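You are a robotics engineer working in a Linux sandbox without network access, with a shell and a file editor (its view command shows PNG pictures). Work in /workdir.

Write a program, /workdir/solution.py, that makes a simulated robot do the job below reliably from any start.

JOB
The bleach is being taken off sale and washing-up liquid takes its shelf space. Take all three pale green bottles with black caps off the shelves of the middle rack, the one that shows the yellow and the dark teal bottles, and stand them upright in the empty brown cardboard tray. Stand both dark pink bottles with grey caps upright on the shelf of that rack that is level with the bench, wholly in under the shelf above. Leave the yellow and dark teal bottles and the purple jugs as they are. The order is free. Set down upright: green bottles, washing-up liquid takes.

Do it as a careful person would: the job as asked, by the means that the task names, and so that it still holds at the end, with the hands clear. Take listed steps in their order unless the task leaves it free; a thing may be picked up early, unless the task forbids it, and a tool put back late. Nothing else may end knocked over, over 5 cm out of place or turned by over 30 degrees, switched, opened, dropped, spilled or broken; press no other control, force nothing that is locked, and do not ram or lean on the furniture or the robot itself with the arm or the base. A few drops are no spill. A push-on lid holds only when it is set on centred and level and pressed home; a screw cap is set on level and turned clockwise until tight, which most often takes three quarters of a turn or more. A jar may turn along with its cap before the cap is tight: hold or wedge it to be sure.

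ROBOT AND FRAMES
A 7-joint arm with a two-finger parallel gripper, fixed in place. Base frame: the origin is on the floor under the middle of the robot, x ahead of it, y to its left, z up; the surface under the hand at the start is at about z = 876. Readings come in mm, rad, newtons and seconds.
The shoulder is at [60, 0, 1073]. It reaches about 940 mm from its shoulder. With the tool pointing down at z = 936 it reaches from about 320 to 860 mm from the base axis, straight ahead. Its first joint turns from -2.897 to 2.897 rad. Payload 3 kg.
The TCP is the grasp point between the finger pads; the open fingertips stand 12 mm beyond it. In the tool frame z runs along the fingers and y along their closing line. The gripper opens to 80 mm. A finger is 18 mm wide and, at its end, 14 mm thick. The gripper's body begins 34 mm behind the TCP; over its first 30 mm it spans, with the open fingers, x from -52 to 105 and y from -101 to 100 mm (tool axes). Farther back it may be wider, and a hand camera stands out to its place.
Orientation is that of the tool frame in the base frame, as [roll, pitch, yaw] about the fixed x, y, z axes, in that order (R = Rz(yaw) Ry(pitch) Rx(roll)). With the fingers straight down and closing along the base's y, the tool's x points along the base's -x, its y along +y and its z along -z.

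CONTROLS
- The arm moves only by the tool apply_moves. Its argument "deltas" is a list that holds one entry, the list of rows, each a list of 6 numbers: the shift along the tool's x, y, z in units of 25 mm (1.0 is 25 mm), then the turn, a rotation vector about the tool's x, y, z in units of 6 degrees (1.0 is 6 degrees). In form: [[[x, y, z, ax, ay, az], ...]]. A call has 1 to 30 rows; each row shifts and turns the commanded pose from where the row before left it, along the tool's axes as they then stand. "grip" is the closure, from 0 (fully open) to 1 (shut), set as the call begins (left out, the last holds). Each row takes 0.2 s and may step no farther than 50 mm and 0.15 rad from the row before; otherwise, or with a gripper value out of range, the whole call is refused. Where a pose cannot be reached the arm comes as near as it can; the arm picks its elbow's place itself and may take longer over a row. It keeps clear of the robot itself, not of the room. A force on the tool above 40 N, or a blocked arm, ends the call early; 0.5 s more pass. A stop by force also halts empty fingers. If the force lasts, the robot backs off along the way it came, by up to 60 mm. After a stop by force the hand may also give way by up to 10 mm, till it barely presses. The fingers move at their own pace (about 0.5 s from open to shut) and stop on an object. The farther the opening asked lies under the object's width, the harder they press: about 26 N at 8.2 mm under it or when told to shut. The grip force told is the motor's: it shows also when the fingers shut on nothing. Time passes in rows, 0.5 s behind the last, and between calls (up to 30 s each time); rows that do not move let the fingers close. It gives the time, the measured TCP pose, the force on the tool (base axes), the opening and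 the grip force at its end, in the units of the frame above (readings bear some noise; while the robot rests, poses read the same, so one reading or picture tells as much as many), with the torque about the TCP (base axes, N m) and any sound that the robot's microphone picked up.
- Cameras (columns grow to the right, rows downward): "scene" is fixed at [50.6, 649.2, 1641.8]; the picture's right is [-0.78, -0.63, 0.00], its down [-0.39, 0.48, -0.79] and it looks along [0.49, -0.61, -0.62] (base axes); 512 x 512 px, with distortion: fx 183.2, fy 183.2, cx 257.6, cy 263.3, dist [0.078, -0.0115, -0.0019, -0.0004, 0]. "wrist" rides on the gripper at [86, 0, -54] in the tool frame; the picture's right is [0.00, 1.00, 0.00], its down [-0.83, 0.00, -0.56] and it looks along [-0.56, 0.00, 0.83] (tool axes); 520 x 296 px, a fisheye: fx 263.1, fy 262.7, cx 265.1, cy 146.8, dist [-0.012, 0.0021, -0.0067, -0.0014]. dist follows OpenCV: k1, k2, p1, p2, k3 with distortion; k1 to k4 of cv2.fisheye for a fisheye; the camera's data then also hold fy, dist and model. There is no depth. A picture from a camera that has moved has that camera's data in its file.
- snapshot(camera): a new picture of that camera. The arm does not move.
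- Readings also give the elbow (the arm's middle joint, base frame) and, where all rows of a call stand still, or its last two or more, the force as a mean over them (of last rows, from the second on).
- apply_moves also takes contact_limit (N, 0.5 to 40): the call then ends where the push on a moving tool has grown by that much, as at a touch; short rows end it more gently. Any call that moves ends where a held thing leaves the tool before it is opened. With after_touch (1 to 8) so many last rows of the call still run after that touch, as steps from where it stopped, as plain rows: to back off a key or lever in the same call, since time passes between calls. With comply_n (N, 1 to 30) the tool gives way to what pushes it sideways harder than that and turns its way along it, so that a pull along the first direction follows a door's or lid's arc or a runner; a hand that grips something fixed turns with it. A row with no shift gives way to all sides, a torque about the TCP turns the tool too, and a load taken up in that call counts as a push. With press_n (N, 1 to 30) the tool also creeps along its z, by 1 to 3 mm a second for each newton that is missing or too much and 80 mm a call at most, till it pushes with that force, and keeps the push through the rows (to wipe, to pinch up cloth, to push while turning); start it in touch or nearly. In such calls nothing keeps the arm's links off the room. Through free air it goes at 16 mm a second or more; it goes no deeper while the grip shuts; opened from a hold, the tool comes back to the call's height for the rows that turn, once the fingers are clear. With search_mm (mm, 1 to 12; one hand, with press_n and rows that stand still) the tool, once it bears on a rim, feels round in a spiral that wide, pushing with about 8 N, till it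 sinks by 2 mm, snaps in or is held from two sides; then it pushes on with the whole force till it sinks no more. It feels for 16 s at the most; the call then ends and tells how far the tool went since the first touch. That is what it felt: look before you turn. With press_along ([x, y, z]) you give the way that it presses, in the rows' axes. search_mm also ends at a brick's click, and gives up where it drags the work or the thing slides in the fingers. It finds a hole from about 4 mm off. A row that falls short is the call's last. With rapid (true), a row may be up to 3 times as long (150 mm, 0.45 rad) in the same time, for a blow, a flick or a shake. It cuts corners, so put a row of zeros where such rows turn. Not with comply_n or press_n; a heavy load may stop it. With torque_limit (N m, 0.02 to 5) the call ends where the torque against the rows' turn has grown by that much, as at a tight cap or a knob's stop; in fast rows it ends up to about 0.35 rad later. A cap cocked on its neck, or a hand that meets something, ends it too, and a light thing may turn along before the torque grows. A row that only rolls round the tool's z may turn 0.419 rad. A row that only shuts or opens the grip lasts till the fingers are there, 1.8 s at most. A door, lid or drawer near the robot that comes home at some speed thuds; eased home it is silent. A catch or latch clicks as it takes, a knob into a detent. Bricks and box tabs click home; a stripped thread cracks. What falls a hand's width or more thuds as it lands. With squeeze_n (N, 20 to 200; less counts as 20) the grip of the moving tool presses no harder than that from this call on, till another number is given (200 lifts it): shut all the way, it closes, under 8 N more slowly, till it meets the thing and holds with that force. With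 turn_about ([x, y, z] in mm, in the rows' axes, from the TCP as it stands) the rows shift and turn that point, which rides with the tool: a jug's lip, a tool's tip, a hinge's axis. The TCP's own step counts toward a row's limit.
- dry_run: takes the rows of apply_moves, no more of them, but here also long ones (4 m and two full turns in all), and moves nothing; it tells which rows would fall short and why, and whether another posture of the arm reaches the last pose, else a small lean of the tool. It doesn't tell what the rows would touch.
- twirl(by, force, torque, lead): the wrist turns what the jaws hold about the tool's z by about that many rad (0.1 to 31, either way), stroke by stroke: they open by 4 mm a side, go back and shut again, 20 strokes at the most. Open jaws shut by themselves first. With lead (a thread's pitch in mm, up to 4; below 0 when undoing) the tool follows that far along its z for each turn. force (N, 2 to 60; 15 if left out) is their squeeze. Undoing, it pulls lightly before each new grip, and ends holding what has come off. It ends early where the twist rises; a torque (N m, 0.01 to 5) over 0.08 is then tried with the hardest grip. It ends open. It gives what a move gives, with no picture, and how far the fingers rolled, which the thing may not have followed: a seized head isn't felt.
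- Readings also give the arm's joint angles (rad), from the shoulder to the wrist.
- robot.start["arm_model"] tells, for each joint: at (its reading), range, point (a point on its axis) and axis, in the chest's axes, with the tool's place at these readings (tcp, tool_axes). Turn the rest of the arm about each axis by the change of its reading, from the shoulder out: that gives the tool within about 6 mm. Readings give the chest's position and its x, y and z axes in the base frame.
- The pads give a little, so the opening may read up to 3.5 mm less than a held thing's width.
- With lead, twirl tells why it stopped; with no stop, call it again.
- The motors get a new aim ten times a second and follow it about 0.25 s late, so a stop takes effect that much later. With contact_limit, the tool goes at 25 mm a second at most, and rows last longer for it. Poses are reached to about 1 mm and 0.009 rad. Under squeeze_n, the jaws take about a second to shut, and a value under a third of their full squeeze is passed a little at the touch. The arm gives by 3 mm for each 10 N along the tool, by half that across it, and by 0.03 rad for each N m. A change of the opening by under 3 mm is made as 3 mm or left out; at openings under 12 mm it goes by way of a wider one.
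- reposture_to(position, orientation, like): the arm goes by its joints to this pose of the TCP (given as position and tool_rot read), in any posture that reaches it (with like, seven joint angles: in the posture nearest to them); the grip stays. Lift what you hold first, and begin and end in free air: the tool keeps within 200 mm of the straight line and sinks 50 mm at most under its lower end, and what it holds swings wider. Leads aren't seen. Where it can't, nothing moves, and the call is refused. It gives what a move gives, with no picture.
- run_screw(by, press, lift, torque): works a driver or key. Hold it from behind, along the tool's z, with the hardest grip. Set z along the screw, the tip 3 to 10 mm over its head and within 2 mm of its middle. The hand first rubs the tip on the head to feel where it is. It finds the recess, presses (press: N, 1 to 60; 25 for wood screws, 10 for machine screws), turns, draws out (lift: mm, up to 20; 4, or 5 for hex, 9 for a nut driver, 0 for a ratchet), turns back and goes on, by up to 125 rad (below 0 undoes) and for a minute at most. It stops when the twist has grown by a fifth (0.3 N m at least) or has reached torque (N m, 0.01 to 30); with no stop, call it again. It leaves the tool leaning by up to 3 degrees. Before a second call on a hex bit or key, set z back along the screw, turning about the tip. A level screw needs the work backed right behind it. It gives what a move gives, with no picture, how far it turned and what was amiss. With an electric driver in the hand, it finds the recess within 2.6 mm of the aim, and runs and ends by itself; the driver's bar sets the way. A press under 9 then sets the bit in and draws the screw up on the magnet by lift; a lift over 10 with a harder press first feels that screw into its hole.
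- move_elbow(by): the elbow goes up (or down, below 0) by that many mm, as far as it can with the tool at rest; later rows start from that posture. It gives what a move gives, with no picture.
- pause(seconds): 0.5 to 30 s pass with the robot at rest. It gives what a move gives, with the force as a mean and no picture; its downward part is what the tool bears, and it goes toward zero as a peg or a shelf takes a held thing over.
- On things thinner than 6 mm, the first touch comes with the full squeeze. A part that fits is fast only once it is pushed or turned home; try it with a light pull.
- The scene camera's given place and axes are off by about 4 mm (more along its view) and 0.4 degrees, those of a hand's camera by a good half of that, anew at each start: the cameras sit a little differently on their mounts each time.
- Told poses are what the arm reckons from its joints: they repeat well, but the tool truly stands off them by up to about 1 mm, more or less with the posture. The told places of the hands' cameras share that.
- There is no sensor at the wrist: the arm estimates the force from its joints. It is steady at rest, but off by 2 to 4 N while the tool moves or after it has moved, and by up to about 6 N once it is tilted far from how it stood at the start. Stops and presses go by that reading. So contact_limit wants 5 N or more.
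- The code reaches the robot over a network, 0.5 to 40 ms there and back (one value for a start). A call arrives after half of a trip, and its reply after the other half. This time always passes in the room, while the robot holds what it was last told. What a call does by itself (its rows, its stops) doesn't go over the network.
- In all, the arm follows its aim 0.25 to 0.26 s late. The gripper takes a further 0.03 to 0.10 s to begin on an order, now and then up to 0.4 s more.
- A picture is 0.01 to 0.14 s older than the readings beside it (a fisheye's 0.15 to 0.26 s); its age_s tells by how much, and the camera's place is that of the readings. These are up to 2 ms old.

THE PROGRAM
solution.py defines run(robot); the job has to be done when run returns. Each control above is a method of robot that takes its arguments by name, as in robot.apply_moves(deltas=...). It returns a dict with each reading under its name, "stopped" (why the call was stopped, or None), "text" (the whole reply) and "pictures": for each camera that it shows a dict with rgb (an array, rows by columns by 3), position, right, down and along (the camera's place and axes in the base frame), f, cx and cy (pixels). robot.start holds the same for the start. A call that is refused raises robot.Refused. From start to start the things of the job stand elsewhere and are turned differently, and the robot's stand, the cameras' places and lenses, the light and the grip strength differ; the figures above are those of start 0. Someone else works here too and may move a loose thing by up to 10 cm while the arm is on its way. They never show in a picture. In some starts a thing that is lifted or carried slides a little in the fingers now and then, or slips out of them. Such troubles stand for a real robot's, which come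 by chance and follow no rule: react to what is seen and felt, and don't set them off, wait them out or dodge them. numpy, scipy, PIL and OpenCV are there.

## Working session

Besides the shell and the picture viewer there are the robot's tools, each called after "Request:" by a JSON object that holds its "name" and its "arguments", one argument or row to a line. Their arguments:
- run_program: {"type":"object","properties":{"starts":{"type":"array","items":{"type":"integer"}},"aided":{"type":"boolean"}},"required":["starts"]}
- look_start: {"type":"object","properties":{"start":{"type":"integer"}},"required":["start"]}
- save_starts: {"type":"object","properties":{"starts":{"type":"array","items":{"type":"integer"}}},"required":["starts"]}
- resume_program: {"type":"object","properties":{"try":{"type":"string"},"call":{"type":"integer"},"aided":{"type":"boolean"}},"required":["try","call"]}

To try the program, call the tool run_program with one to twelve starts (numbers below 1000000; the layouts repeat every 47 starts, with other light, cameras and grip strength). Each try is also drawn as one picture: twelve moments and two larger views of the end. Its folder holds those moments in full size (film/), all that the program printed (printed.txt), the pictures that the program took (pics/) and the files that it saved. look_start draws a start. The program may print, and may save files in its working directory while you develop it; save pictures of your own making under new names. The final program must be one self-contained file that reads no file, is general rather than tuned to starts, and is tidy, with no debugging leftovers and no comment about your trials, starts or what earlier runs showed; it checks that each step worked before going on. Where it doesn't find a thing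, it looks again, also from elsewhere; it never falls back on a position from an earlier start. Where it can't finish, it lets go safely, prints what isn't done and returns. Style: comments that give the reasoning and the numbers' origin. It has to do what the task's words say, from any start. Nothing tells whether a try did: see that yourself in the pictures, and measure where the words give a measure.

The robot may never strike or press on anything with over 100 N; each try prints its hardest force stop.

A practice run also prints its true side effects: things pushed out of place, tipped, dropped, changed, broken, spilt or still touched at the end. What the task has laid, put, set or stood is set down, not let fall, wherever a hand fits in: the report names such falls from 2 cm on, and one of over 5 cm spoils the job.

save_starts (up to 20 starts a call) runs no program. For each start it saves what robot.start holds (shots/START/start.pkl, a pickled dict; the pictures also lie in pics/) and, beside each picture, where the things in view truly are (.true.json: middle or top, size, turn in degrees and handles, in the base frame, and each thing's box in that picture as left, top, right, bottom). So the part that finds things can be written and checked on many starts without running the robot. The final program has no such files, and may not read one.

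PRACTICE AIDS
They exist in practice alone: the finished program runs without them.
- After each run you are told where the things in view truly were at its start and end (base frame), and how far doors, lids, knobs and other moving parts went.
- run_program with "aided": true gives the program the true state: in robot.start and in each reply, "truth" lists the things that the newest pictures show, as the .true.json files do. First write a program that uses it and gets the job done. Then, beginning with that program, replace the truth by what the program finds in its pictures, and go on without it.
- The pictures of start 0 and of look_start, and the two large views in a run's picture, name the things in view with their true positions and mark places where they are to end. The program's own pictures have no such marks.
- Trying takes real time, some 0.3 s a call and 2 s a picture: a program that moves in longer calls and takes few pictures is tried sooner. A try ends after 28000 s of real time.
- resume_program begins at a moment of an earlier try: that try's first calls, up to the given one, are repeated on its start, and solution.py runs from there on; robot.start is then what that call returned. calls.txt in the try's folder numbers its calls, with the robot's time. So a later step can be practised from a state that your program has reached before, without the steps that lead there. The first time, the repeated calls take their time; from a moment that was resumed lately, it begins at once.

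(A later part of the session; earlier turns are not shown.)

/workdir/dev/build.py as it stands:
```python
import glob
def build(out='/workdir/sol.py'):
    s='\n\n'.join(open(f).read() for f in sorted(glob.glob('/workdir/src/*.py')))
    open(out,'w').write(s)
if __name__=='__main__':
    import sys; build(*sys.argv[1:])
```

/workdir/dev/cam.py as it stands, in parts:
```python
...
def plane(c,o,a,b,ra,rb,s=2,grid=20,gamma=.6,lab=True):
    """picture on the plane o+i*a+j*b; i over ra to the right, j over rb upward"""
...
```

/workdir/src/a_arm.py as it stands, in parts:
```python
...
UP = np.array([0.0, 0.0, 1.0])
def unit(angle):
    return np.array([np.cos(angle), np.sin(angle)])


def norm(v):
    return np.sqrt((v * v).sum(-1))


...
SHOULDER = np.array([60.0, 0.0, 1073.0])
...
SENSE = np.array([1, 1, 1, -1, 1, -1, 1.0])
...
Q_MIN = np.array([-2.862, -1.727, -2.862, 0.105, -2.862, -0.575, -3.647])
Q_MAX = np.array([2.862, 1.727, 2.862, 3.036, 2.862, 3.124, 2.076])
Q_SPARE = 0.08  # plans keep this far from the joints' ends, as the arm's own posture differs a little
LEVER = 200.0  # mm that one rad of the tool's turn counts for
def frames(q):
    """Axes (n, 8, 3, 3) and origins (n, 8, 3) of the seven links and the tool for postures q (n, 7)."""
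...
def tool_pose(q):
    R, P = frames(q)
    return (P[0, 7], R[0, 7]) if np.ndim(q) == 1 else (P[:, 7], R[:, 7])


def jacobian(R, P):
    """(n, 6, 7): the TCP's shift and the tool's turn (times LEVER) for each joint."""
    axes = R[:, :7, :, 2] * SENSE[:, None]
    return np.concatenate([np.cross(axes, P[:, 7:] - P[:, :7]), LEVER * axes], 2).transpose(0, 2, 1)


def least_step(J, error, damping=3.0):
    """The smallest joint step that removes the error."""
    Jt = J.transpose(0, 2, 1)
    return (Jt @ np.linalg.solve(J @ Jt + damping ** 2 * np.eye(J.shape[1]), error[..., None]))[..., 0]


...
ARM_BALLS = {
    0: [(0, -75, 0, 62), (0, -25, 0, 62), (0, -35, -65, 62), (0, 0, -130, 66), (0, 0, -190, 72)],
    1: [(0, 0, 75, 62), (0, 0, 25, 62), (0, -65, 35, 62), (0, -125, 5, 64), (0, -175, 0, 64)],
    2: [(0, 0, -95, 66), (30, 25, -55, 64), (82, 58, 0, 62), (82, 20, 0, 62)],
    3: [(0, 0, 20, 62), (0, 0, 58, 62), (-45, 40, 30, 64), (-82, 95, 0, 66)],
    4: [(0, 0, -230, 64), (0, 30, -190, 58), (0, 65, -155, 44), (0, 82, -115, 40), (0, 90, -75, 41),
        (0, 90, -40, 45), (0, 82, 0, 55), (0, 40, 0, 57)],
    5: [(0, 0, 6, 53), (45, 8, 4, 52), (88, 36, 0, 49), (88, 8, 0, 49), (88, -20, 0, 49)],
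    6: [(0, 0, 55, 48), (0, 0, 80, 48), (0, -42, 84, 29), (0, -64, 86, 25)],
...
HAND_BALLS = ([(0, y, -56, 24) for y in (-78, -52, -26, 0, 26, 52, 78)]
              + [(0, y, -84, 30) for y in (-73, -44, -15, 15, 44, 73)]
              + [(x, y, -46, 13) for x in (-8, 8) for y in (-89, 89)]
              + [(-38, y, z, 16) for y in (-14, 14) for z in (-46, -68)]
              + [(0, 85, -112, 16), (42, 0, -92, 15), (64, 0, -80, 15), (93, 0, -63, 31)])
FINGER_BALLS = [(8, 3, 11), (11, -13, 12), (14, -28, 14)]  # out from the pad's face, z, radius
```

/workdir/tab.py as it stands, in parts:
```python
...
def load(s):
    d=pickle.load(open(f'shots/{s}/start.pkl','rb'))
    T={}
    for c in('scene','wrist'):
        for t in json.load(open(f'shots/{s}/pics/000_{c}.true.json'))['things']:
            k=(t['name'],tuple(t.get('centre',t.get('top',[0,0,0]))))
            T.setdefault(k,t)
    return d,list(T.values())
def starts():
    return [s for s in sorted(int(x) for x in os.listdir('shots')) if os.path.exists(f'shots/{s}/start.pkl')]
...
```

View /tmp/a.png

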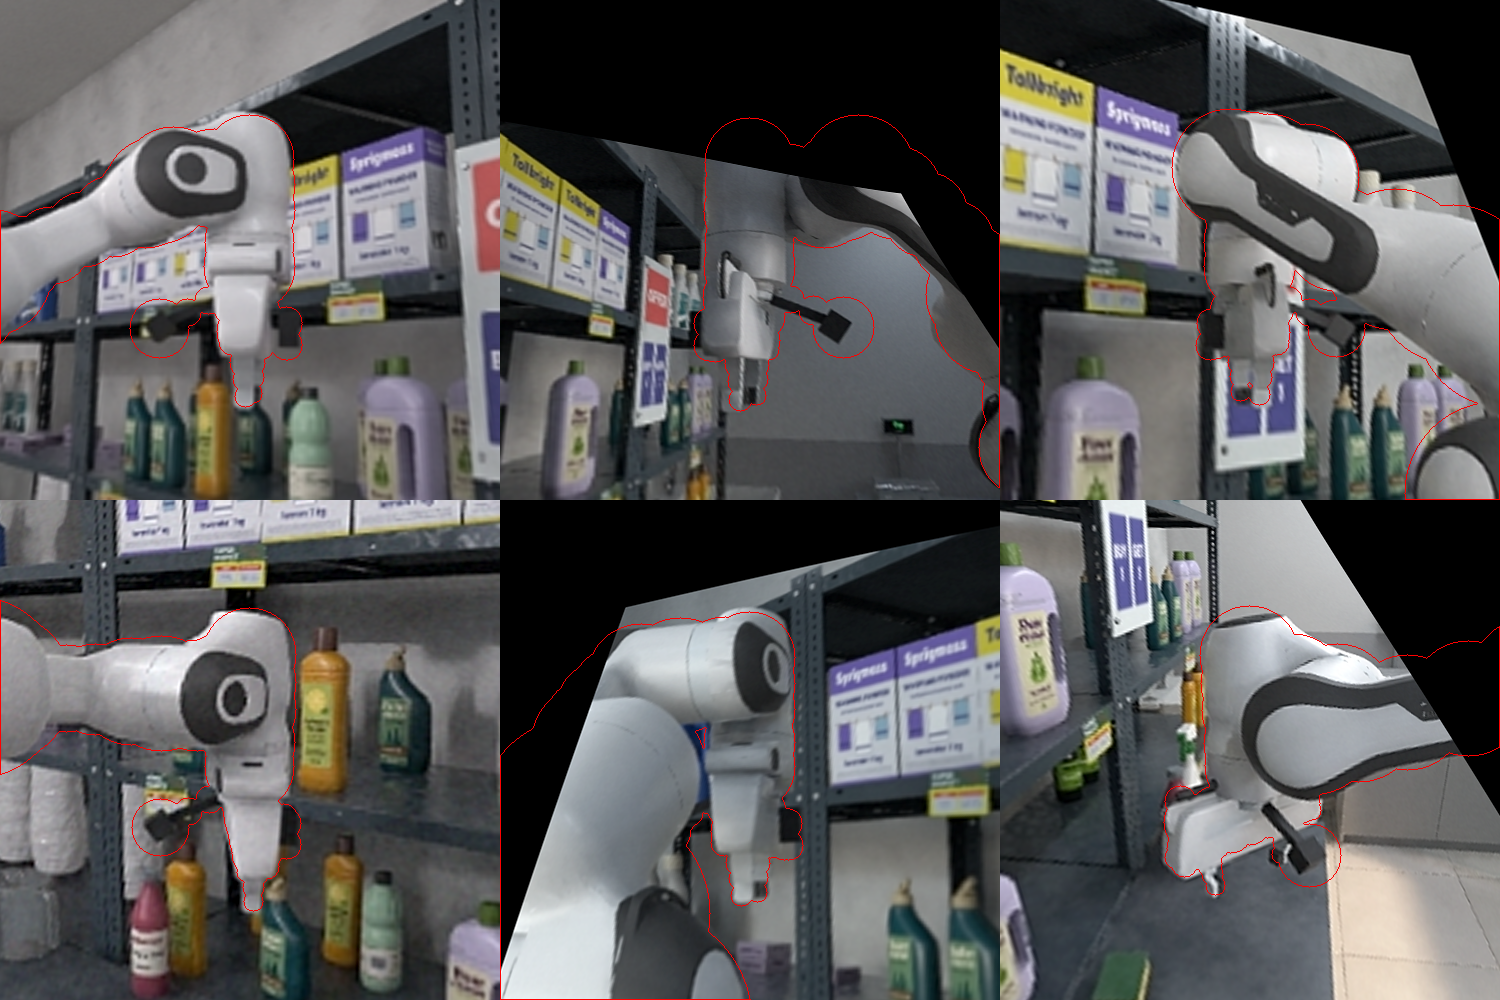

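```bash
cd /workdir && python3 - <<'E'
s=open('src/a_arm.py').read()
s=s.replace("5: [(0, 0, 6, 53), (45, 8, 4, 52), (88, 36, 0, 49), (88, 8, 0, 49), (88, -20, 0, 49)],","5: [(0, 0, 6, 53), (45, 8, 4, 52), (88, 43, 0, 52), (88, 10, 0, 49), (88, -20, 0, 49)],")
s=s.replace("(93, 0, -63, 31)","(88, 0, -58, 25)").replace("for z in (-46, -68)]","for z in (-52, -72)]").replace("(-38, y, z, 16)","(-40, y, z, 17)")
open('src/a_arm.py','w').write(s)
E
cat > src/b_world.py <<'E'
# ------------------------------------------------------------------ shapes and distances
# A solid is an upright box with rounded edges: x, y, yaw, half length, half width, edge radius, foot, top.
def solid(xy, yaw, half_x, half_y, radius, foot, top):
    return [xy[0], xy[1], yaw, half_x, half_y, radius, foot, top]


# The robot's own plate and the mast with its head, measured in the scene camera's pictures.
ROBOT_SOLIDS = [solid((-20, 40), 0, 185, 170, 0, 680, 745), solid((-160, 168), 0, 32, 32, 32, 700, 1700),
                solid((-130, 168), 0, 90, 90, 60, 1330, 1700)]


def solid_gap(s, c, ball):
    """Distance of balls (centres c; radius, added radius, half height: so also upright drums) from solids s."""
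    dx, dy = c[..., 0] - s[..., 0], c[..., 1] - s[..., 1]
    a = np.abs(dx * s[..., 2] + dy * s[..., 3]) - s[..., 4]
    b = np.abs(dy * s[..., 2] - dx * s[..., 3]) - s[..., 5]
    flat = (np.sqrt(np.maximum(a, 0) ** 2 + np.maximum(b, 0) ** 2) + np.minimum(np.maximum(a, b), 0)
            - s[..., 6] - ball[..., 1])
    high = np.abs(c[..., 2] - s[..., 7]) - s[..., 8] - ball[..., 2]
    return (np.sqrt(np.maximum(flat, 0) ** 2 + np.maximum(high, 0) ** 2) + np.minimum(np.maximum(flat, high), 0)
            - ball[..., 0])


class Space:
    """The arm, with its fingers at some opening and perhaps a load, among solids."""

    def __init__(self, solids, opening, load=None):
        """load: (up, drums), the room's up in the tool's axes and (centre in these axes, radius, half height)."""
        balls = [(link, *b, 0, 0) for link, bs in ARM_BALLS.items() for b in bs]
        balls += [(7, *b, 0, 0) for b in HAND_BALLS]
        balls += [(7, 0, side * (opening / 2 + y), z, r, 0, 0) for y, z, r in FINGER_BALLS for side in (-1, 1)]
        self.up, drums = load or (None, [])
        balls += [(7, *centre, 0, r, h) for centre, r, h in drums]
        balls = np.array(balls, float)
        self.link, self.local, self.ball = balls[:, 0].astype(int), balls[:, 1:4], balls[:, 4:]
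        self.starts = np.searchsorted(self.link, np.arange(9))
        self.reach = self.ball[:, :1] + self.ball[:, [1, 1, 2]]

        x, y, yaw, hx, hy, r, foot, top = np.array(list(solids) + ROBOT_SOLIDS, float).T
        c, s = np.cos(yaw), np.sin(yaw)
        self.solids = np.stack([x, y, c, s, hx - r, hy - r, r, (foot + top) / 2, (top - foot) / 2], 1)
        self.middle = self.solids[:, [0, 1, 7]]
        self.extent = np.stack([abs(c) * hx + abs(s) * hy, abs(s) * hx + abs(c) * hy, (top - foot) / 2], 1)

        # The hand and its load against the shoulder, the upper arm and the thick part of the forearm.
        late = np.flatnonzero((self.link >= 5) & ((self.ball[:, 0] > 23) | (self.ball[:, 1] > 0)))
        forearm = np.flatnonzero(self.link == 4)[:5]
        pairs = [(i, j) for i in late for j in np.flatnonzero(self.link <= 1)]
        pairs += [(i, j) for i in late if self.link[i] == 7 for j in forearm]
        self.pair_a, self.pair_b = np.array(pairs).T
        size = self.ball[:, 0] + np.hypot(self.ball[:, 1], self.ball[:, 2])
        self.pair_size = size[self.pair_a] + size[self.pair_b]

    def centres(self, R, P):
        out = np.empty((len(R), len(self.link), 3))
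        for k in range(8):
            part = slice(self.starts[k], self.starts[k + 1])
            out[:, part] = self.local[part] @ R[:, k].transpose(0, 2, 1) + P[:, k, None]
        return out

    def near(self, C, within):
        """Posture, ball and solid numbers and the gap, for all pairs whose bounding boxes come within this."""
        low, high = (C - self.reach).min((0, 1)) - within, (C + self.reach).max((0, 1)) + within
        some = np.flatnonzero(((self.middle + self.extent > low) & (self.middle - self.extent < high)).all(1))
        close = True
        for k in range(3):
            limit = (self.reach[:, k, None] + self.extent[some, k] + within).astype(np.float32)
            close = close & (np.abs(C[..., k, None].astype(np.float32)
                                    - self.middle[some, k].astype(np.float32)) < limit)
        n, b, s = np.nonzero(close)
        return n, b, some[s], solid_gap(self.solids[some[s]], C[n, b], self.ball[b])

    def gap(self, q, within=40.0):
        """The least clearance at each posture, up to the given bound."""
        q = np.atleast_2d(q)
        if len(q) > 200:
            return np.concatenate([self.gap(q[i:i + 200], within) for i in range(0, len(q), 200)])
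        C = self.centres(*frames(q))
        out = np.minimum(within, (norm(C[:, self.pair_a] - C[:, self.pair_b]) - self.pair_size).min(1))
        n, _, _, d = self.near(C, within)
        np.minimum.at(out, n, d)
        return out

    def contacts(self, R, P, within):
        """Posture number, gap and the gap's slope by the joints, for all pairs that come within this."""
        C = self.centres(R, P)
        n, b, s, d = self.near(C, within)
        n, b, s, d = (v[d < within] for v in (n, b, s, d))
        away = (solid_gap(self.solids[s][:, None], C[n, b][:, None] + 0.1 * np.eye(3), self.ball[b][:, None])
                - d[:, None]) / 0.1
        between = C[:, self.pair_a] - C[:, self.pair_b]
        own = norm(between) - self.pair_size
        m, k = np.nonzero(own < within)
        first = np.concatenate([0 * n, self.link[self.pair_b[k]] + 1])
        n, b, d = np.concatenate([n, m]), np.concatenate([b, self.pair_a[k]]), np.concatenate([d, own[m, k]])
        away = np.concatenate([away, between[m, k] / norm(between[m, k])[:, None]])
        axes = R[n, :7, :, 2] * SENSE[:, None]
        slope = (np.cross(axes, C[n, b][:, None] - P[n, :7]) * away[:, None]).sum(2)
        joints = np.arange(7)
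        return n, d, slope * ((joints >= first[:, None]) & (joints <= self.link[b][:, None]))

    def level(self, q, rounds=3):
        """The nearest postures in which the load hangs upright, and whether that was reached."""
        if self.up is None:
            return q, np.ones(len(q), bool)
        for _ in range(rounds):
            R, P = frames(q)
            lean = np.cross(R[:, 7] @ self.up, UP)[:, :2]
            q = np.clip(q + least_step(jacobian(R, P)[:, 3:5], LEVER * lean), Q_MIN + Q_SPARE, Q_MAX - Q_SPARE)
        return q, (frames(q)[0][:, 7] @ self.up)[:, 2] > np.cos(0.02)


# ------------------------------------------------------------------ the rack and the goods
BENCH = 876.0  # the bench top and the shelf that is level with it
UPPER = 1250.0  # the next shelf up
# The rack's build, measured in its own axes (u into it from its front, v to the left from its middle).
POST_INSIDE, BAY, RACK_DEPTH, LIP = 490.0, 533.0, 382.0, 30.0
DECKS = (UPPER, 1613.0, 1985.0)
CARD_DROP = 75.0  # a price card hangs down this far from a deck's top
TRAY_HALF, TRAY_HEIGHT, TRAY_WALL = np.array([150.0, 100.0]), 60.0, 4.0

# Each kind of goods as a stack of (foot, top, half depth, half width, edge radius, shift to the left),
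# measured in pictures rectified to the thing's own plane.
STACKS = {
    "green": [(0, 165, 35, 35, 35, 0), (165, 185, 27, 27, 27, 0), (185, 206, 16, 16, 16, 0)],
    "pink": [(0, 160, 33, 33, 33, 0), (160, 190, 26, 26, 26, 0), (190, 216, 16, 16, 16, 0)],
    "purple": [(0, 195, 29, 59, 20, 0), (195, 214, 28, 52, 22, 0), (214, 226, 23, 38, 20, 3),
               (226, 253, 17, 17, 17, 5)],
    "yellow": [(0, 198, 23, 38, 15, 0), (198, 209, 21, 29, 17, 0), (209, 243, 19, 19, 19, 0)],
    "teal": [(0, 135, 25, 47, 18, 0), (135, 155, 24, 38, 18, 9), (155, 175, 22, 27, 20, 19),
             (175, 214, 18, 19, 18, 21)],
}
GRIP_HEIGHT = {"green": 198.0, "pink": 207.0}  # on the cap, with the fingertips just clear of the shoulder


class Thing:
    def __init__(self, kind, xy, z, yaw=0.0):
        self.kind, self.xy, self.z, self.yaw = kind, np.array(xy, float), z, yaw

    def solids(self):
        left = unit(self.yaw + np.pi / 2)
        return [solid(self.xy + shift * left, self.yaw, hx, hy, r, self.z + foot, self.z + top)
                for foot, top, hx, hy, r, shift in STACKS[self.kind]]

    def grip_point(self):
        return np.array([*self.xy, self.z + GRIP_HEIGHT[self.kind]])

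    def as_load(self, R):
        """This bottle as it hangs from a tool with axes R that holds it by the cap."""
        up = R.T @ UP
        return up, [(up * ((foot + top) / 2 - GRIP_HEIGHT[self.kind]), r, (top - foot) / 2)
                    for foot, top, r, *_ in STACKS[self.kind]]


class Plan2D:
    """Axes in the plan view: of the rack or of the tray."""

    def __init__(self, xy, yaw):
        self.xy, self.yaw = np.array(xy, float), yaw
        self.axes = np.array([unit(yaw), unit(yaw + np.pi / 2)])

    def to_base(self, uv):
        return self.xy + np.asarray(uv) @ self.axes

    def to_own(self, xy):
        return (np.asarray(xy)[..., :2] - self.xy) @ self.axes.T

    def point(self, u, v, z):
        u, v, z = np.broadcast_arrays(u, v, z)
        return np.concatenate([self.to_base(np.stack([u, v], -1)), z[..., None]], -1)

    def box(self, u0, u1, v0, v1, foot, top):
        return solid(self.to_base([(u0 + u1) / 2, (v0 + v1) / 2]), self.yaw, abs(u1 - u0) / 2, abs(v1 - v0) / 2, 0,
                     foot, top)


def rack_solids(rack, cards):
    """Bench, decks, posts, wall, the racks at either side (shut off whole), the sign and the price cards."""
    out = [rack.box(-420, RACK_DEPTH, -1000, 1600, BENCH - 60, BENCH),
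           rack.box(RACK_DEPTH, RACK_DEPTH + 100, -BAY, BAY, 0, 2100),
           rack.box(-3, RACK_DEPTH, -BAY, BAY, DECKS[1] - LIP, 2100),
           rack.box(0, RACK_DEPTH, -BAY, BAY, UPPER - LIP, UPPER),
           rack.box(-25, 0, -POST_INSIDE + 5, -900, 1335, 1900)]
    for side in (-1, 1):
        out += [rack.box(-3, 12, side * POST_INSIDE, side * BAY, BENCH, 2100),
                rack.box(RACK_DEPTH - 12, RACK_DEPTH, side * POST_INSIDE, side * BAY, BENCH, 2100),
                rack.box(-12, RACK_DEPTH, side * BAY, side * 1600, BENCH, 2100)]
    return out + [rack.box(-5, 2, v0, v1, deck - CARD_DROP, deck) for v0, v1, deck in cards]


def tray_solids(tray):
    (a, b), w, top = TRAY_HALF, TRAY_WALL, BENCH + TRAY_HEIGHT
    return [tray.box(-a, a, -b, b, BENCH, BENCH + w), tray.box(-a, a, -b, w - b, BENCH, top),
            tray.box(-a, a, b - w, b, BENCH, top), tray.box(-a, w - a, -b, b, BENCH, top),
            tray.box(a - w, a, -b, b, BENCH, top)]
E
cat > src/c_plan.py <<'E'
# ------------------------------------------------------------------ planning
RNG = np.random.default_rng(0)
Q_WEIGHT = np.array([1.0, 1.0, 0.8, 0.8, 0.45, 0.45, 0.3])  # by how far each joint swings the arm
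SOFT = 11.0  # mm; the cost of nearness falls by a factor e over this


def nearness(space, q, R, P):
    """Cost of each posture for being near things or joint ends: value, slope and curvature (Gauss-Newton)."""
    n, d, slope = space.contacts(R, P, 4 * SOFT)
    steep = np.exp(-np.maximum(d, -5) / SOFT)
    r = steep * (1 + np.maximum(-5 - d, 0) / SOFT) - np.exp(-4)
    dr = -steep[:, None] / SOFT * slope
    over = 5 * (np.maximum(q - Q_MAX + 0.25, 0) - np.maximum(Q_MIN + 0.25 - q, 0))
    cost, g, H = (over ** 2).sum(1), 5 * over, 25.0 * (over != 0)[:, None] * np.eye(7)
    np.add.at(cost, n, r * r)
    np.add.at(g, n, r[:, None] * dr)
    np.add.at(H, n, dr[:, :, None] * dr[:, None])
    return cost, g, H


def aim_error(R, P, J, point, up):
    """Miss (mm) of the TCP from point and of the tool from level, and its slope. With up (the room's up in the
    tool's axes) only the yaw is free, without it the pitch too."""
    if up is None:
        y = R[:, 7, :, 1]
        lean, slope = LEVER * y[:, 2:], np.cross(y, UP)[:, None] @ J[:, 3:]
    else:
        lean, slope = -LEVER * np.cross(R[:, 7] @ up, UP)[:, :2], J[:, 3:5]
    return np.concatenate([P[:, 7] - point, lean], 1), np.concatenate([J[:, :3], slope], 1)


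def postures_at(space, points, up=None, count=400, keep=40):
    """Different postures with the TCP at one of the points and the closing line level, roomiest first.
    Returns them with their clearance and the number of their point."""
    points = np.atleast_2d(points)
    which = RNG.integers(len(points), size=count)
    p = points[which]
    outward = np.arctan2(p[:, 1], p[:, 0] - SHOULDER[0])
    q = RNG.uniform(Q_MIN, Q_MAX, (count, 7))
    q[:, 0] = outward + RNG.uniform(-1.3, 1.3, count)
    q[:, 1], q[:, 3] = RNG.uniform(-1.0, 1.5, count), RNG.uniform(0.6, 2.6, count)
    for _ in range(25):
        R, P = frames(q)
        error, slope = aim_error(R, P, jacobian(R, P), p, up)
        step = least_step(slope, -error, 10.0)
        q = np.clip(q + step * 0.5 / np.maximum(0.5, np.abs(step).max(1, keepdims=True)), Q_MIN + 0.1, Q_MAX - 0.1)
    # From there each posture slides, with the TCP in place, to where it has the most room; the worse ones are
    # dropped as this goes on.
    for turn in range(28):
        R, P = frames(q)
        error, slope = aim_error(R, P, jacobian(R, P), p, up)
        cost, g, H = nearness(space, q, R, P)
        if up is None:  # the fingers may point up by a little at most, or their backs would meet the shoulder
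            rise = 10 * np.maximum(R[:, 7, 2, 2] - 0.05, 0)
            tip = 10 * (rise > 0)[:, None] * (np.cross(R[:, 7, :, 2], UP)[:, None] @ jacobian(R, P)[:, 3:])[:, 0] / LEVER
            cost, g, H = cost + rise ** 2, g + rise[:, None] * tip, H + tip[:, :, None] * tip[:, None]
        St = slope.transpose(0, 2, 1)
        step = -np.linalg.solve(H + St @ slope + 1.5 * np.eye(7), g[..., None] + St @ error[..., None])[..., 0]
        limit = 0.3 if turn < 16 else 0.1 if turn < 24 else 0.01
        q = np.clip(q + step * limit / np.maximum(limit, np.abs(step).max(1, keepdims=True)),
                    Q_MIN + Q_SPARE, Q_MAX - Q_SPARE)
        if turn in (3, 9):
            best = np.argsort(cost + 0.2 * (error ** 2).sum(1))[:len(q) // 2]
            q, p, which = q[best], p[best], which[best]
    R, P = frames(q)
    good = norm(aim_error(R, P, jacobian(R, P), p, up)[0]) < 1.0
    if up is not None:
        good &= (R[:, 7] @ up)[:, 2] > 0
    q, which, cost = q[good], which[good], nearness(space, q, R, P)[0][good]
    chosen = []
    for i in np.argsort(cost):
        if len(chosen) < keep and all(which[j] != which[i] or norm((q[j] - q[i]) * Q_WEIGHT) > 0.3 for j in chosen):
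            chosen.append(i)
    return q[chosen], space.gap(q[chosen]) if chosen else np.zeros(0), which[chosen]
E
cat > dev/truthworld.py <<'E'
import sys; sys.path.insert(0,'/workdir'); 
from sol import *
import tab
GOODS=[('purple',71.5,-167,876,-8),('teal',77.5,183,876,-6),('yellow',50,386,876,4),('yellow',263,192,876,0),('yellow',263,366,876,0),
('purple',52.5,-348,1250,-8),('purple',259,-350,1250,-4),('purple',266,-142,1250,0),('yellow',56,102,1250,2),('teal',46.5,239,1250,-3),('teal',56,369,1250,-4),('teal',262,80,1250,0),('teal',262,230,1250,0),('teal',262,380,1250,0)]
def truth(s):
    d,T=tab.load(s)
    if s==25: a=np.pi/4; u=unit(a); v=unit(a+np.pi/2); o=np.array([399,635])-56*u-102*v
    else: a,o,u,v=tab.rack(T)
    rack=Plan2D(o-7.5*u,a)
    goods=[Thing(k,o+a_*u+b*v,z,a+np.radians(y)) for k,a_,b,z,y in GOODS]
    green=[Thing('green',t['centre'][:2],t['foot_top_z'][0]) for t in T if t['name']=='bleach bottle']
    pink=[Thing('pink',t['centre'][:2],876.) for t in T if t['name']=='washing-up liquid bottle']
    t=[t for t in T if t['name']=='tray'][0]; tray=Plan2D(t['top'][:2],np.radians(t['yaw']))
    cards=[(-470,-368,1250),(322,426,1250),(-368,-266,1613),(165,267,1613)]
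    clutter=[rack.box(-112,-52,-742,-628,876,1146),rack.box(-95,-20,-215,-125,876,908),rack.box(-160,-30,540,700,876,1010),rack.box(-250,-20,800,1000,876,1050)]
    return d,rack,goods,green,pink,tray,cards,clutter
E
python3 dev/build.py; cat > dev/t_grasp.py <<'E'
from truthworld import *
import time
for s in tab.starts():
    d,rack,goods,green,pink,tray,cards,clutter=truth(s)
    sol=rack_solids(rack,cards)+tray_solids(tray)+clutter+[x for t in goods+green+pink for x in t.solids()]
    sp=Space(sol,70); out=[]; t0=time.time()
    for g in green+pink:
        q,gap,_=postures_at(sp,g.grip_point())
        uv=(rack.to_own(g.xy)-[7.5,0]).round().astype(int)
        if not len(q): out.append(f'{uv} NONE'); continue
        i=gap.argmax() if gap.max()<12 else np.flatnonzero(gap>=12)[0]; p,R=tool_pose(q[i])
        if g.kind=='green' or gap[i]<12: out.append('%s%s g%.0f y%.0f p%.0f %s'%('U' if g.z>900 else '',uv,gap[i],(np.degrees(np.arctan2(R[1,2],R[0,2])-rack.yaw)+180)%360-180,np.degrees(-np.arcsin(R[2,2])),'u' if R[2,0]>0 else 'd'))
    print(s,' | '.join(out),'%.1f'%(time.time()-t0),flush=True)
E
export OMP_NUM_THREADS=1; python3 dev/t_grasp.py
```

```text
0 [ 232 -437] g9 y-58 p18 d | [ 218 -144] g1 y-69 p20 u | U[ 98 -90] g9 y-47 p19 d | [-366 -524] g11 y108 p71 d | [-188  351] g11 y-142 p77 d 2.4
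1 [ 164 -471] g9 y-45 p11 d | [258  13] g9 y-13 p17 d | U[ 58 -23] g9 y54 p22 d | [-190 -399] g11 y-39 p79 d | [-342  317] g12 y65 p35 d 2.4
2 [ 233 -472] g9 y-67 p16 d | [235 -71] g9 y-28 p18 d | U[  78 -136] g9 y-43 p21 d | [-132 -389] g11 y4 p67 d | [-76 261] g12 y66 p44 d 2.4
3 [  70 -335] g9 y7 p18 d | [150 -37] g10 y-41 p15 u | U[106 -69] g9 y-43 p21 d | [-362 -551] g11 y-68 p80 d | [-295  289] g11 y-108 p55 d 2.3
4 [ 260 -228] g9 y-78 p17 d | [312 -14] g9 y-36 p16 d | U[158  34] g9 y63 p11 d | [-121 -417] g11 y-67 p60 d | [-309  314] g11 y-142 p77 d 2.7
5 [ 138 -443] g9 y-41 p14 d | [213  71] g9 y4 p17 d | U[116 -62] g9 y26 p21 d | [-335 -265] g12 y142 p44 d 2.4
6 [ 194 -220] NONE | [214 -12] g9 y-10 p19 d | U[ 160 -203] g9 y-35 p16 d | [-324 -452] g11 y-20 p78 d | [-172  412] g11 y-139 p76 d 2.6
7 [ 172 -350] g9 y-5 p14 d | [ 74 -40] g9 y-66 p17 d | U[  34 -162] g9 y-66 p20 d | [-346 -360] g11 y86 p74 d | [-218  128] g11 y12 p72 d 2.2
8 [ 202 -487] g9 y-76 p15 u | [ 246 -106] g9 y-76 p15 d | U[ 54 -43] g9 y35 p29 d | [-340 -582] g11 y-106 p78 d | [-312  453] g11 y79 p71 d 2.3
9 [ 122 -320] g9 y24 p11 d | [78 76] g9 y44 p25 d | U[150  11] g9 y51 p14 d | [-260 -637] g11 y119 p78 d | [-94 438] g12 y54 p51 d 2.4
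10 [ 248 -210] g9 y23 p20 d | [104  10] g9 y-9 p14 d | U[ 170 -220] g9 y-42 p15 d | [-172 -430] g11 y129 p75 u | [-122  353] g11 y-1 p71 d 2.5
11 [ 210 -350] g9 y18 p9 d | [198 -43] g9 y-46 p14 u | U[ 30 -89] g9 y-47 p30 d | [-194 -202] g11 y-131 p58 d | [-372  343] g11 y-143 p70 d 2.3
12 [ 218 -254] g9 y-91 p19 d | [270 -60] g9 y-62 p16 u | U[144  70] g9 y89 p13 d | [-296 -456] g12 y142 p50 d | [-316  328] g11 y-87 p64 u 2.7
13 [ 126 -443] g9 y-62 p18 u | [297  67] g9 y30 p17 d | U[ 123 -190] g9 y-57 p15 d | [-304 -615] g11 y-111 p77 d | [-360  226] g12 y-143 p36 d 2.4
14 [  72 -333] g9 y7 p16 d | [119 -45] g9 y-59 p18 u | U[52 -4] g9 y62 p20 d | [-120 -465] g11 y-26 p67 d | [-262  378] g12 y-93 p49 d 2.5
15 [ 225 -164] g4 y-72 p21 d | [196   8] g9 y-23 p18 u | U[  48 -170] g9 y-72 p15 d | [-104 -516] g12 y-29 p44 d | [-271  323] g11 y-104 p59 d 2.7
16 [ 310 -456] g9 y-32 p10 d | [192  27] g9 y-32 p16 d | U[ 120 -106] g9 y-45 p18 d | [-116 -368] g12 y32 p44 d | [-298  520] g11 y120 p64 d 2.5
17 [ 172 -179] NONE | [174 183] g5 y79 p5 u | U[ 104 -221] g9 y-64 p13 d | [-308 -492] g11 y-91 p75 d | [-104  322] g11 y51 p62 d 2.9
18 [  51 -427] g9 y-72 p18 d | [187  15] g9 y-22 p19 u | U[122 -83] g9 y22 p21 d | [ -81 -460] g12 y-40 p39 d | [-212  245] g11 y71 p59 d 2.5
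19 [ 181 -180] NONE | [170 -21] g10 y-38 p13 u | U[ 109 -225] g9 y-64 p15 d | [-180 -368] g11 y83 p77 d | [-147  291] g12 y74 p49 d 2.8
20 [ 121 -431] g9 y-54 p12 u | [ 270 -133] g9 y-58 p16 d | U[ 63 -30] g9 y57 p22 d | [-311 -584] g11 y-48 p74 d | [-148  260] g11 y-113 p54 u 2.3
21 [ 190 -341] g9 y-25 p19 d | [206  66] g9 y-20 p14 d | U[244 -22] g8 y3 p7 d | [-112 -357] g12 y30 p41 d | [-288  453] g12 y100 p45 d 2.5
23 [ 312 -310] g9 y15 p18 d | [182 138] g9 y57 p18 d | U[104 -56] g9 y44 p15 u | [-204 -414] g11 y131 p70 u | [-232  417] g11 y-117 p77 d 2.4
24 [ 138 -385] g9 y16 p14 u | [299 -50] g9 y-49 p15 d | U[123 -21] g9 y75 p16 d | [-169 -480] g11 y-68 p68 u | [-290  414] g11 y-43 p76 d 2.4
25 [ 127 -330] g9 y26 p14 d | [135 -11] g9 y-36 p19 u | U[150 -33] g9 y53 p9 d | [-151 -409] g11 y-114 p80 d | [-115  231] g12 y35 p42 d 2.5
26 [  88 -320] g9 y10 p11 d | [ 46 -25] g9 y-20 p25 d | U[ 157 -163] g9 y-47 p15 d | [-208 -433] g11 y106 p77 d 2.3
27 [ 295 -412] NONE | [140  23] g9 y-23 p21 d | U[162 -27] g9 y22 p14 d | [-80 285] g12 y48 p37 d 2.1
28 [ 321 -427] NONE | [227  88] g9 y34 p17 d | U[ 109 -186] g9 y-17 p14 d | [-267 -523] g11 y62 p77 d 2.1
29 [  50 -456] g9 y-77 p17 d | [118  81] g9 y22 p21 d | U[106 -85] g9 y41 p13 d | [-184 -529] g11 y3 p80 d | [-218  447] g11 y-94 p75 d 2.1
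30 [ 231 -469] g9 y-50 p16 d | [ 182 -214] g-3 y-109 p20 d | U[ 166 -136] g9 y-33 p15 d | [-184  257] g11 y-42 p79 d 2.7
31 [ 135 -434] g9 y-55 p16 d | [232  48] g9 y-2 p17 u | U[ 34 -64] g9 y40 p32 d | [-225 -258] g11 y131 p55 d | [-174  333] g11 y-31 p78 d 2.4
32 [ 126 -432] g9 y-57 p15 u | [116  46] g9 y48 p20 d | U[188 -28] g9 y26 p15 d | [-220 -428] g11 y135 p55 d | [-62 250] g12 y39 p44 d 2.7
33 [ 206 -417] g9 y-11 p9 d | [272  30] g9 y1 p17 d | U[ 118 -109] g9 y-21 p22 d | [-169 -559] g11 y-6 p75 d | [-171  489] g11 y-5 p71 d 2.2
34 [ 225 -364] g9 y10 p9 d | [164 -42] g9 y-49 p15 d | U[ 126 -132] g9 y-32 p19 d | [-162 -516] g11 y5 p70 d | [-110  340] g11 y37 p60 d 2.6
35 [ 242 -365] g9 y14 p9 d | [222 -77] g9 y-72 p14 u | U[172 -90] g9 y21 p16 d | [-282 -644] g11 y-64 p74 d | [-138  472] g11 y16 p70 d 2.4
36 [ 291 -279] g9 y8 p17 d | [ 195 -161] NONE | U[175  -8] g9 y36 p15 d | [-215 -497] g11 y101 p65 d | [-176  434] g11 y117 p79 d 2.8
```

```bash
cd /workdir && python3 - <<'E'
s=open('src/c_plan.py').read()
s=s.replace("def aim_error(R, P, J, point, up):","def aim_error(R, P, J, point, up, roll=0.0):").replace("lean, slope = LEVER * y[:, 2:],","lean, slope = LEVER * (y[:, 2:] - np.sin(roll)),")
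s=s.replace("def postures_at(space, points, up=None, count=400, keep=40):","def postures_at(space, points, up=None, roll=0.0, count=400, keep=40):").replace("jacobian(R, P), p, up)","jacobian(R, P), p, up, roll)")
open('src/c_plan.py','w').write(s)
E
python3 dev/build.py; cat > dev/t_roll.py <<'E'
from truthworld import *
import time
for s in (0,6,15,17,19,30,36):
    d,rack,goods,green,pink,tray,cards,clutter=truth(s)
    g=min([g for g in green if g.z<900],key=lambda g:norm(g.xy-goods[0].xy))
    sol=rack_solids(rack,cards)+tray_solids(tray)+clutter+[x for t in goods+pink for x in t.solids()]+[solid(g.xy,0,35,35,35,876,876+150)]
    sp=Space(sol,60); out=[]
    for roll in (0,8,15,22,30,40,55):
        best=None
        for sg in (1,-1):
            q,gap,_=postures_at(sp,g.grip_point()+[0,0,3],roll=np.radians(sg*roll),count=800)
            if len(q) and (best is None or gap.max()>best[0]): best=(gap.max(),q[gap.argmax()])
        if best is None: out.append(f'{roll}: -'); continue
        p,R=tool_pose(best[1])
        out.append('%d: g%.0f y%.0f p%.0f %s'%(roll,best[0],(np.degrees(np.arctan2(R[1,2],R[0,2])-rack.yaw)+180)%360-180,np.degrees(-np.arcsin(R[2,2])),'u' if R[2,0]>0 else 'd'))
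    print(s,(rack.to_own(g.xy)-[7.5,0]).round(),' | '.join(out),flush=True)
E
export OMP_NUM_THREADS=1; python3 dev/t_roll.py
```

```text
0 [ 218. -144.] 0: g2 y80 p-3 u | 8: g4 y-69 p19 d | 15: g12 y-69 p18 u | 22: g19 y-70 p16 u | 30: g20 y-69 p14 d | 40: g15 y-69 p14 d | 55: g8 y-59 p13 d
6 [ 194. -220.] 0: - | 8: g-3 y-88 p21 d | 15: g1 y-89 p20 u | 22: g7 y-89 p18 d | 30: g13 y-89 p17 u | 40: g15 y-89 p15 u | 55: g8 y-86 p14 d
15 [ 225. -164.] 0: g7 y-73 p18 d | 8: g12 y-73 p17 d | 15: g18 y-73 p17 u | 22: g24 y-73 p15 d | 30: g20 y-73 p13 d | 40: g15 y-73 p14 d | 55: g8 y-63 p13 d
17 [ 172. -179.] 0: g-60 y15 p48 d | 8: g-61 y15 p48 d | 15: g-61 y18 p48 d | 22: - | 30: g-9 y-79 p21 u | 40: g3 y-80 p19 u | 55: g2 y-80 p17 u
19 [ 181. -180.] 0: - | 8: g-26 y74 p-3 d | 15: g-10 y-84 p21 d | 22: g-7 y-84 p19 u | 30: g-3 y-84 p18 d | 40: g10 y-84 p18 u | 55: g8 y-84 p16 u
30 [ 182. -214.] 0: g1 y97 p-4 u | 8: g-1 y97 p-4 u | 15: g2 y-109 p18 d | 22: g9 y-108 p17 u | 30: g16 y-108 p13 d | 40: g15 y-108 p12 d | 55: g8 y-94 p11 u
36 [ 195. -161.] 0: g1 y94 p-3 u | 8: g-0 y94 p-3 u | 15: g-1 y-85 p19 u | 22: g7 y-85 p18 u | 30: g17 y-85 p16 u | 40: g15 y-84 p14 u | 55: g8 y-82 p13 d
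```

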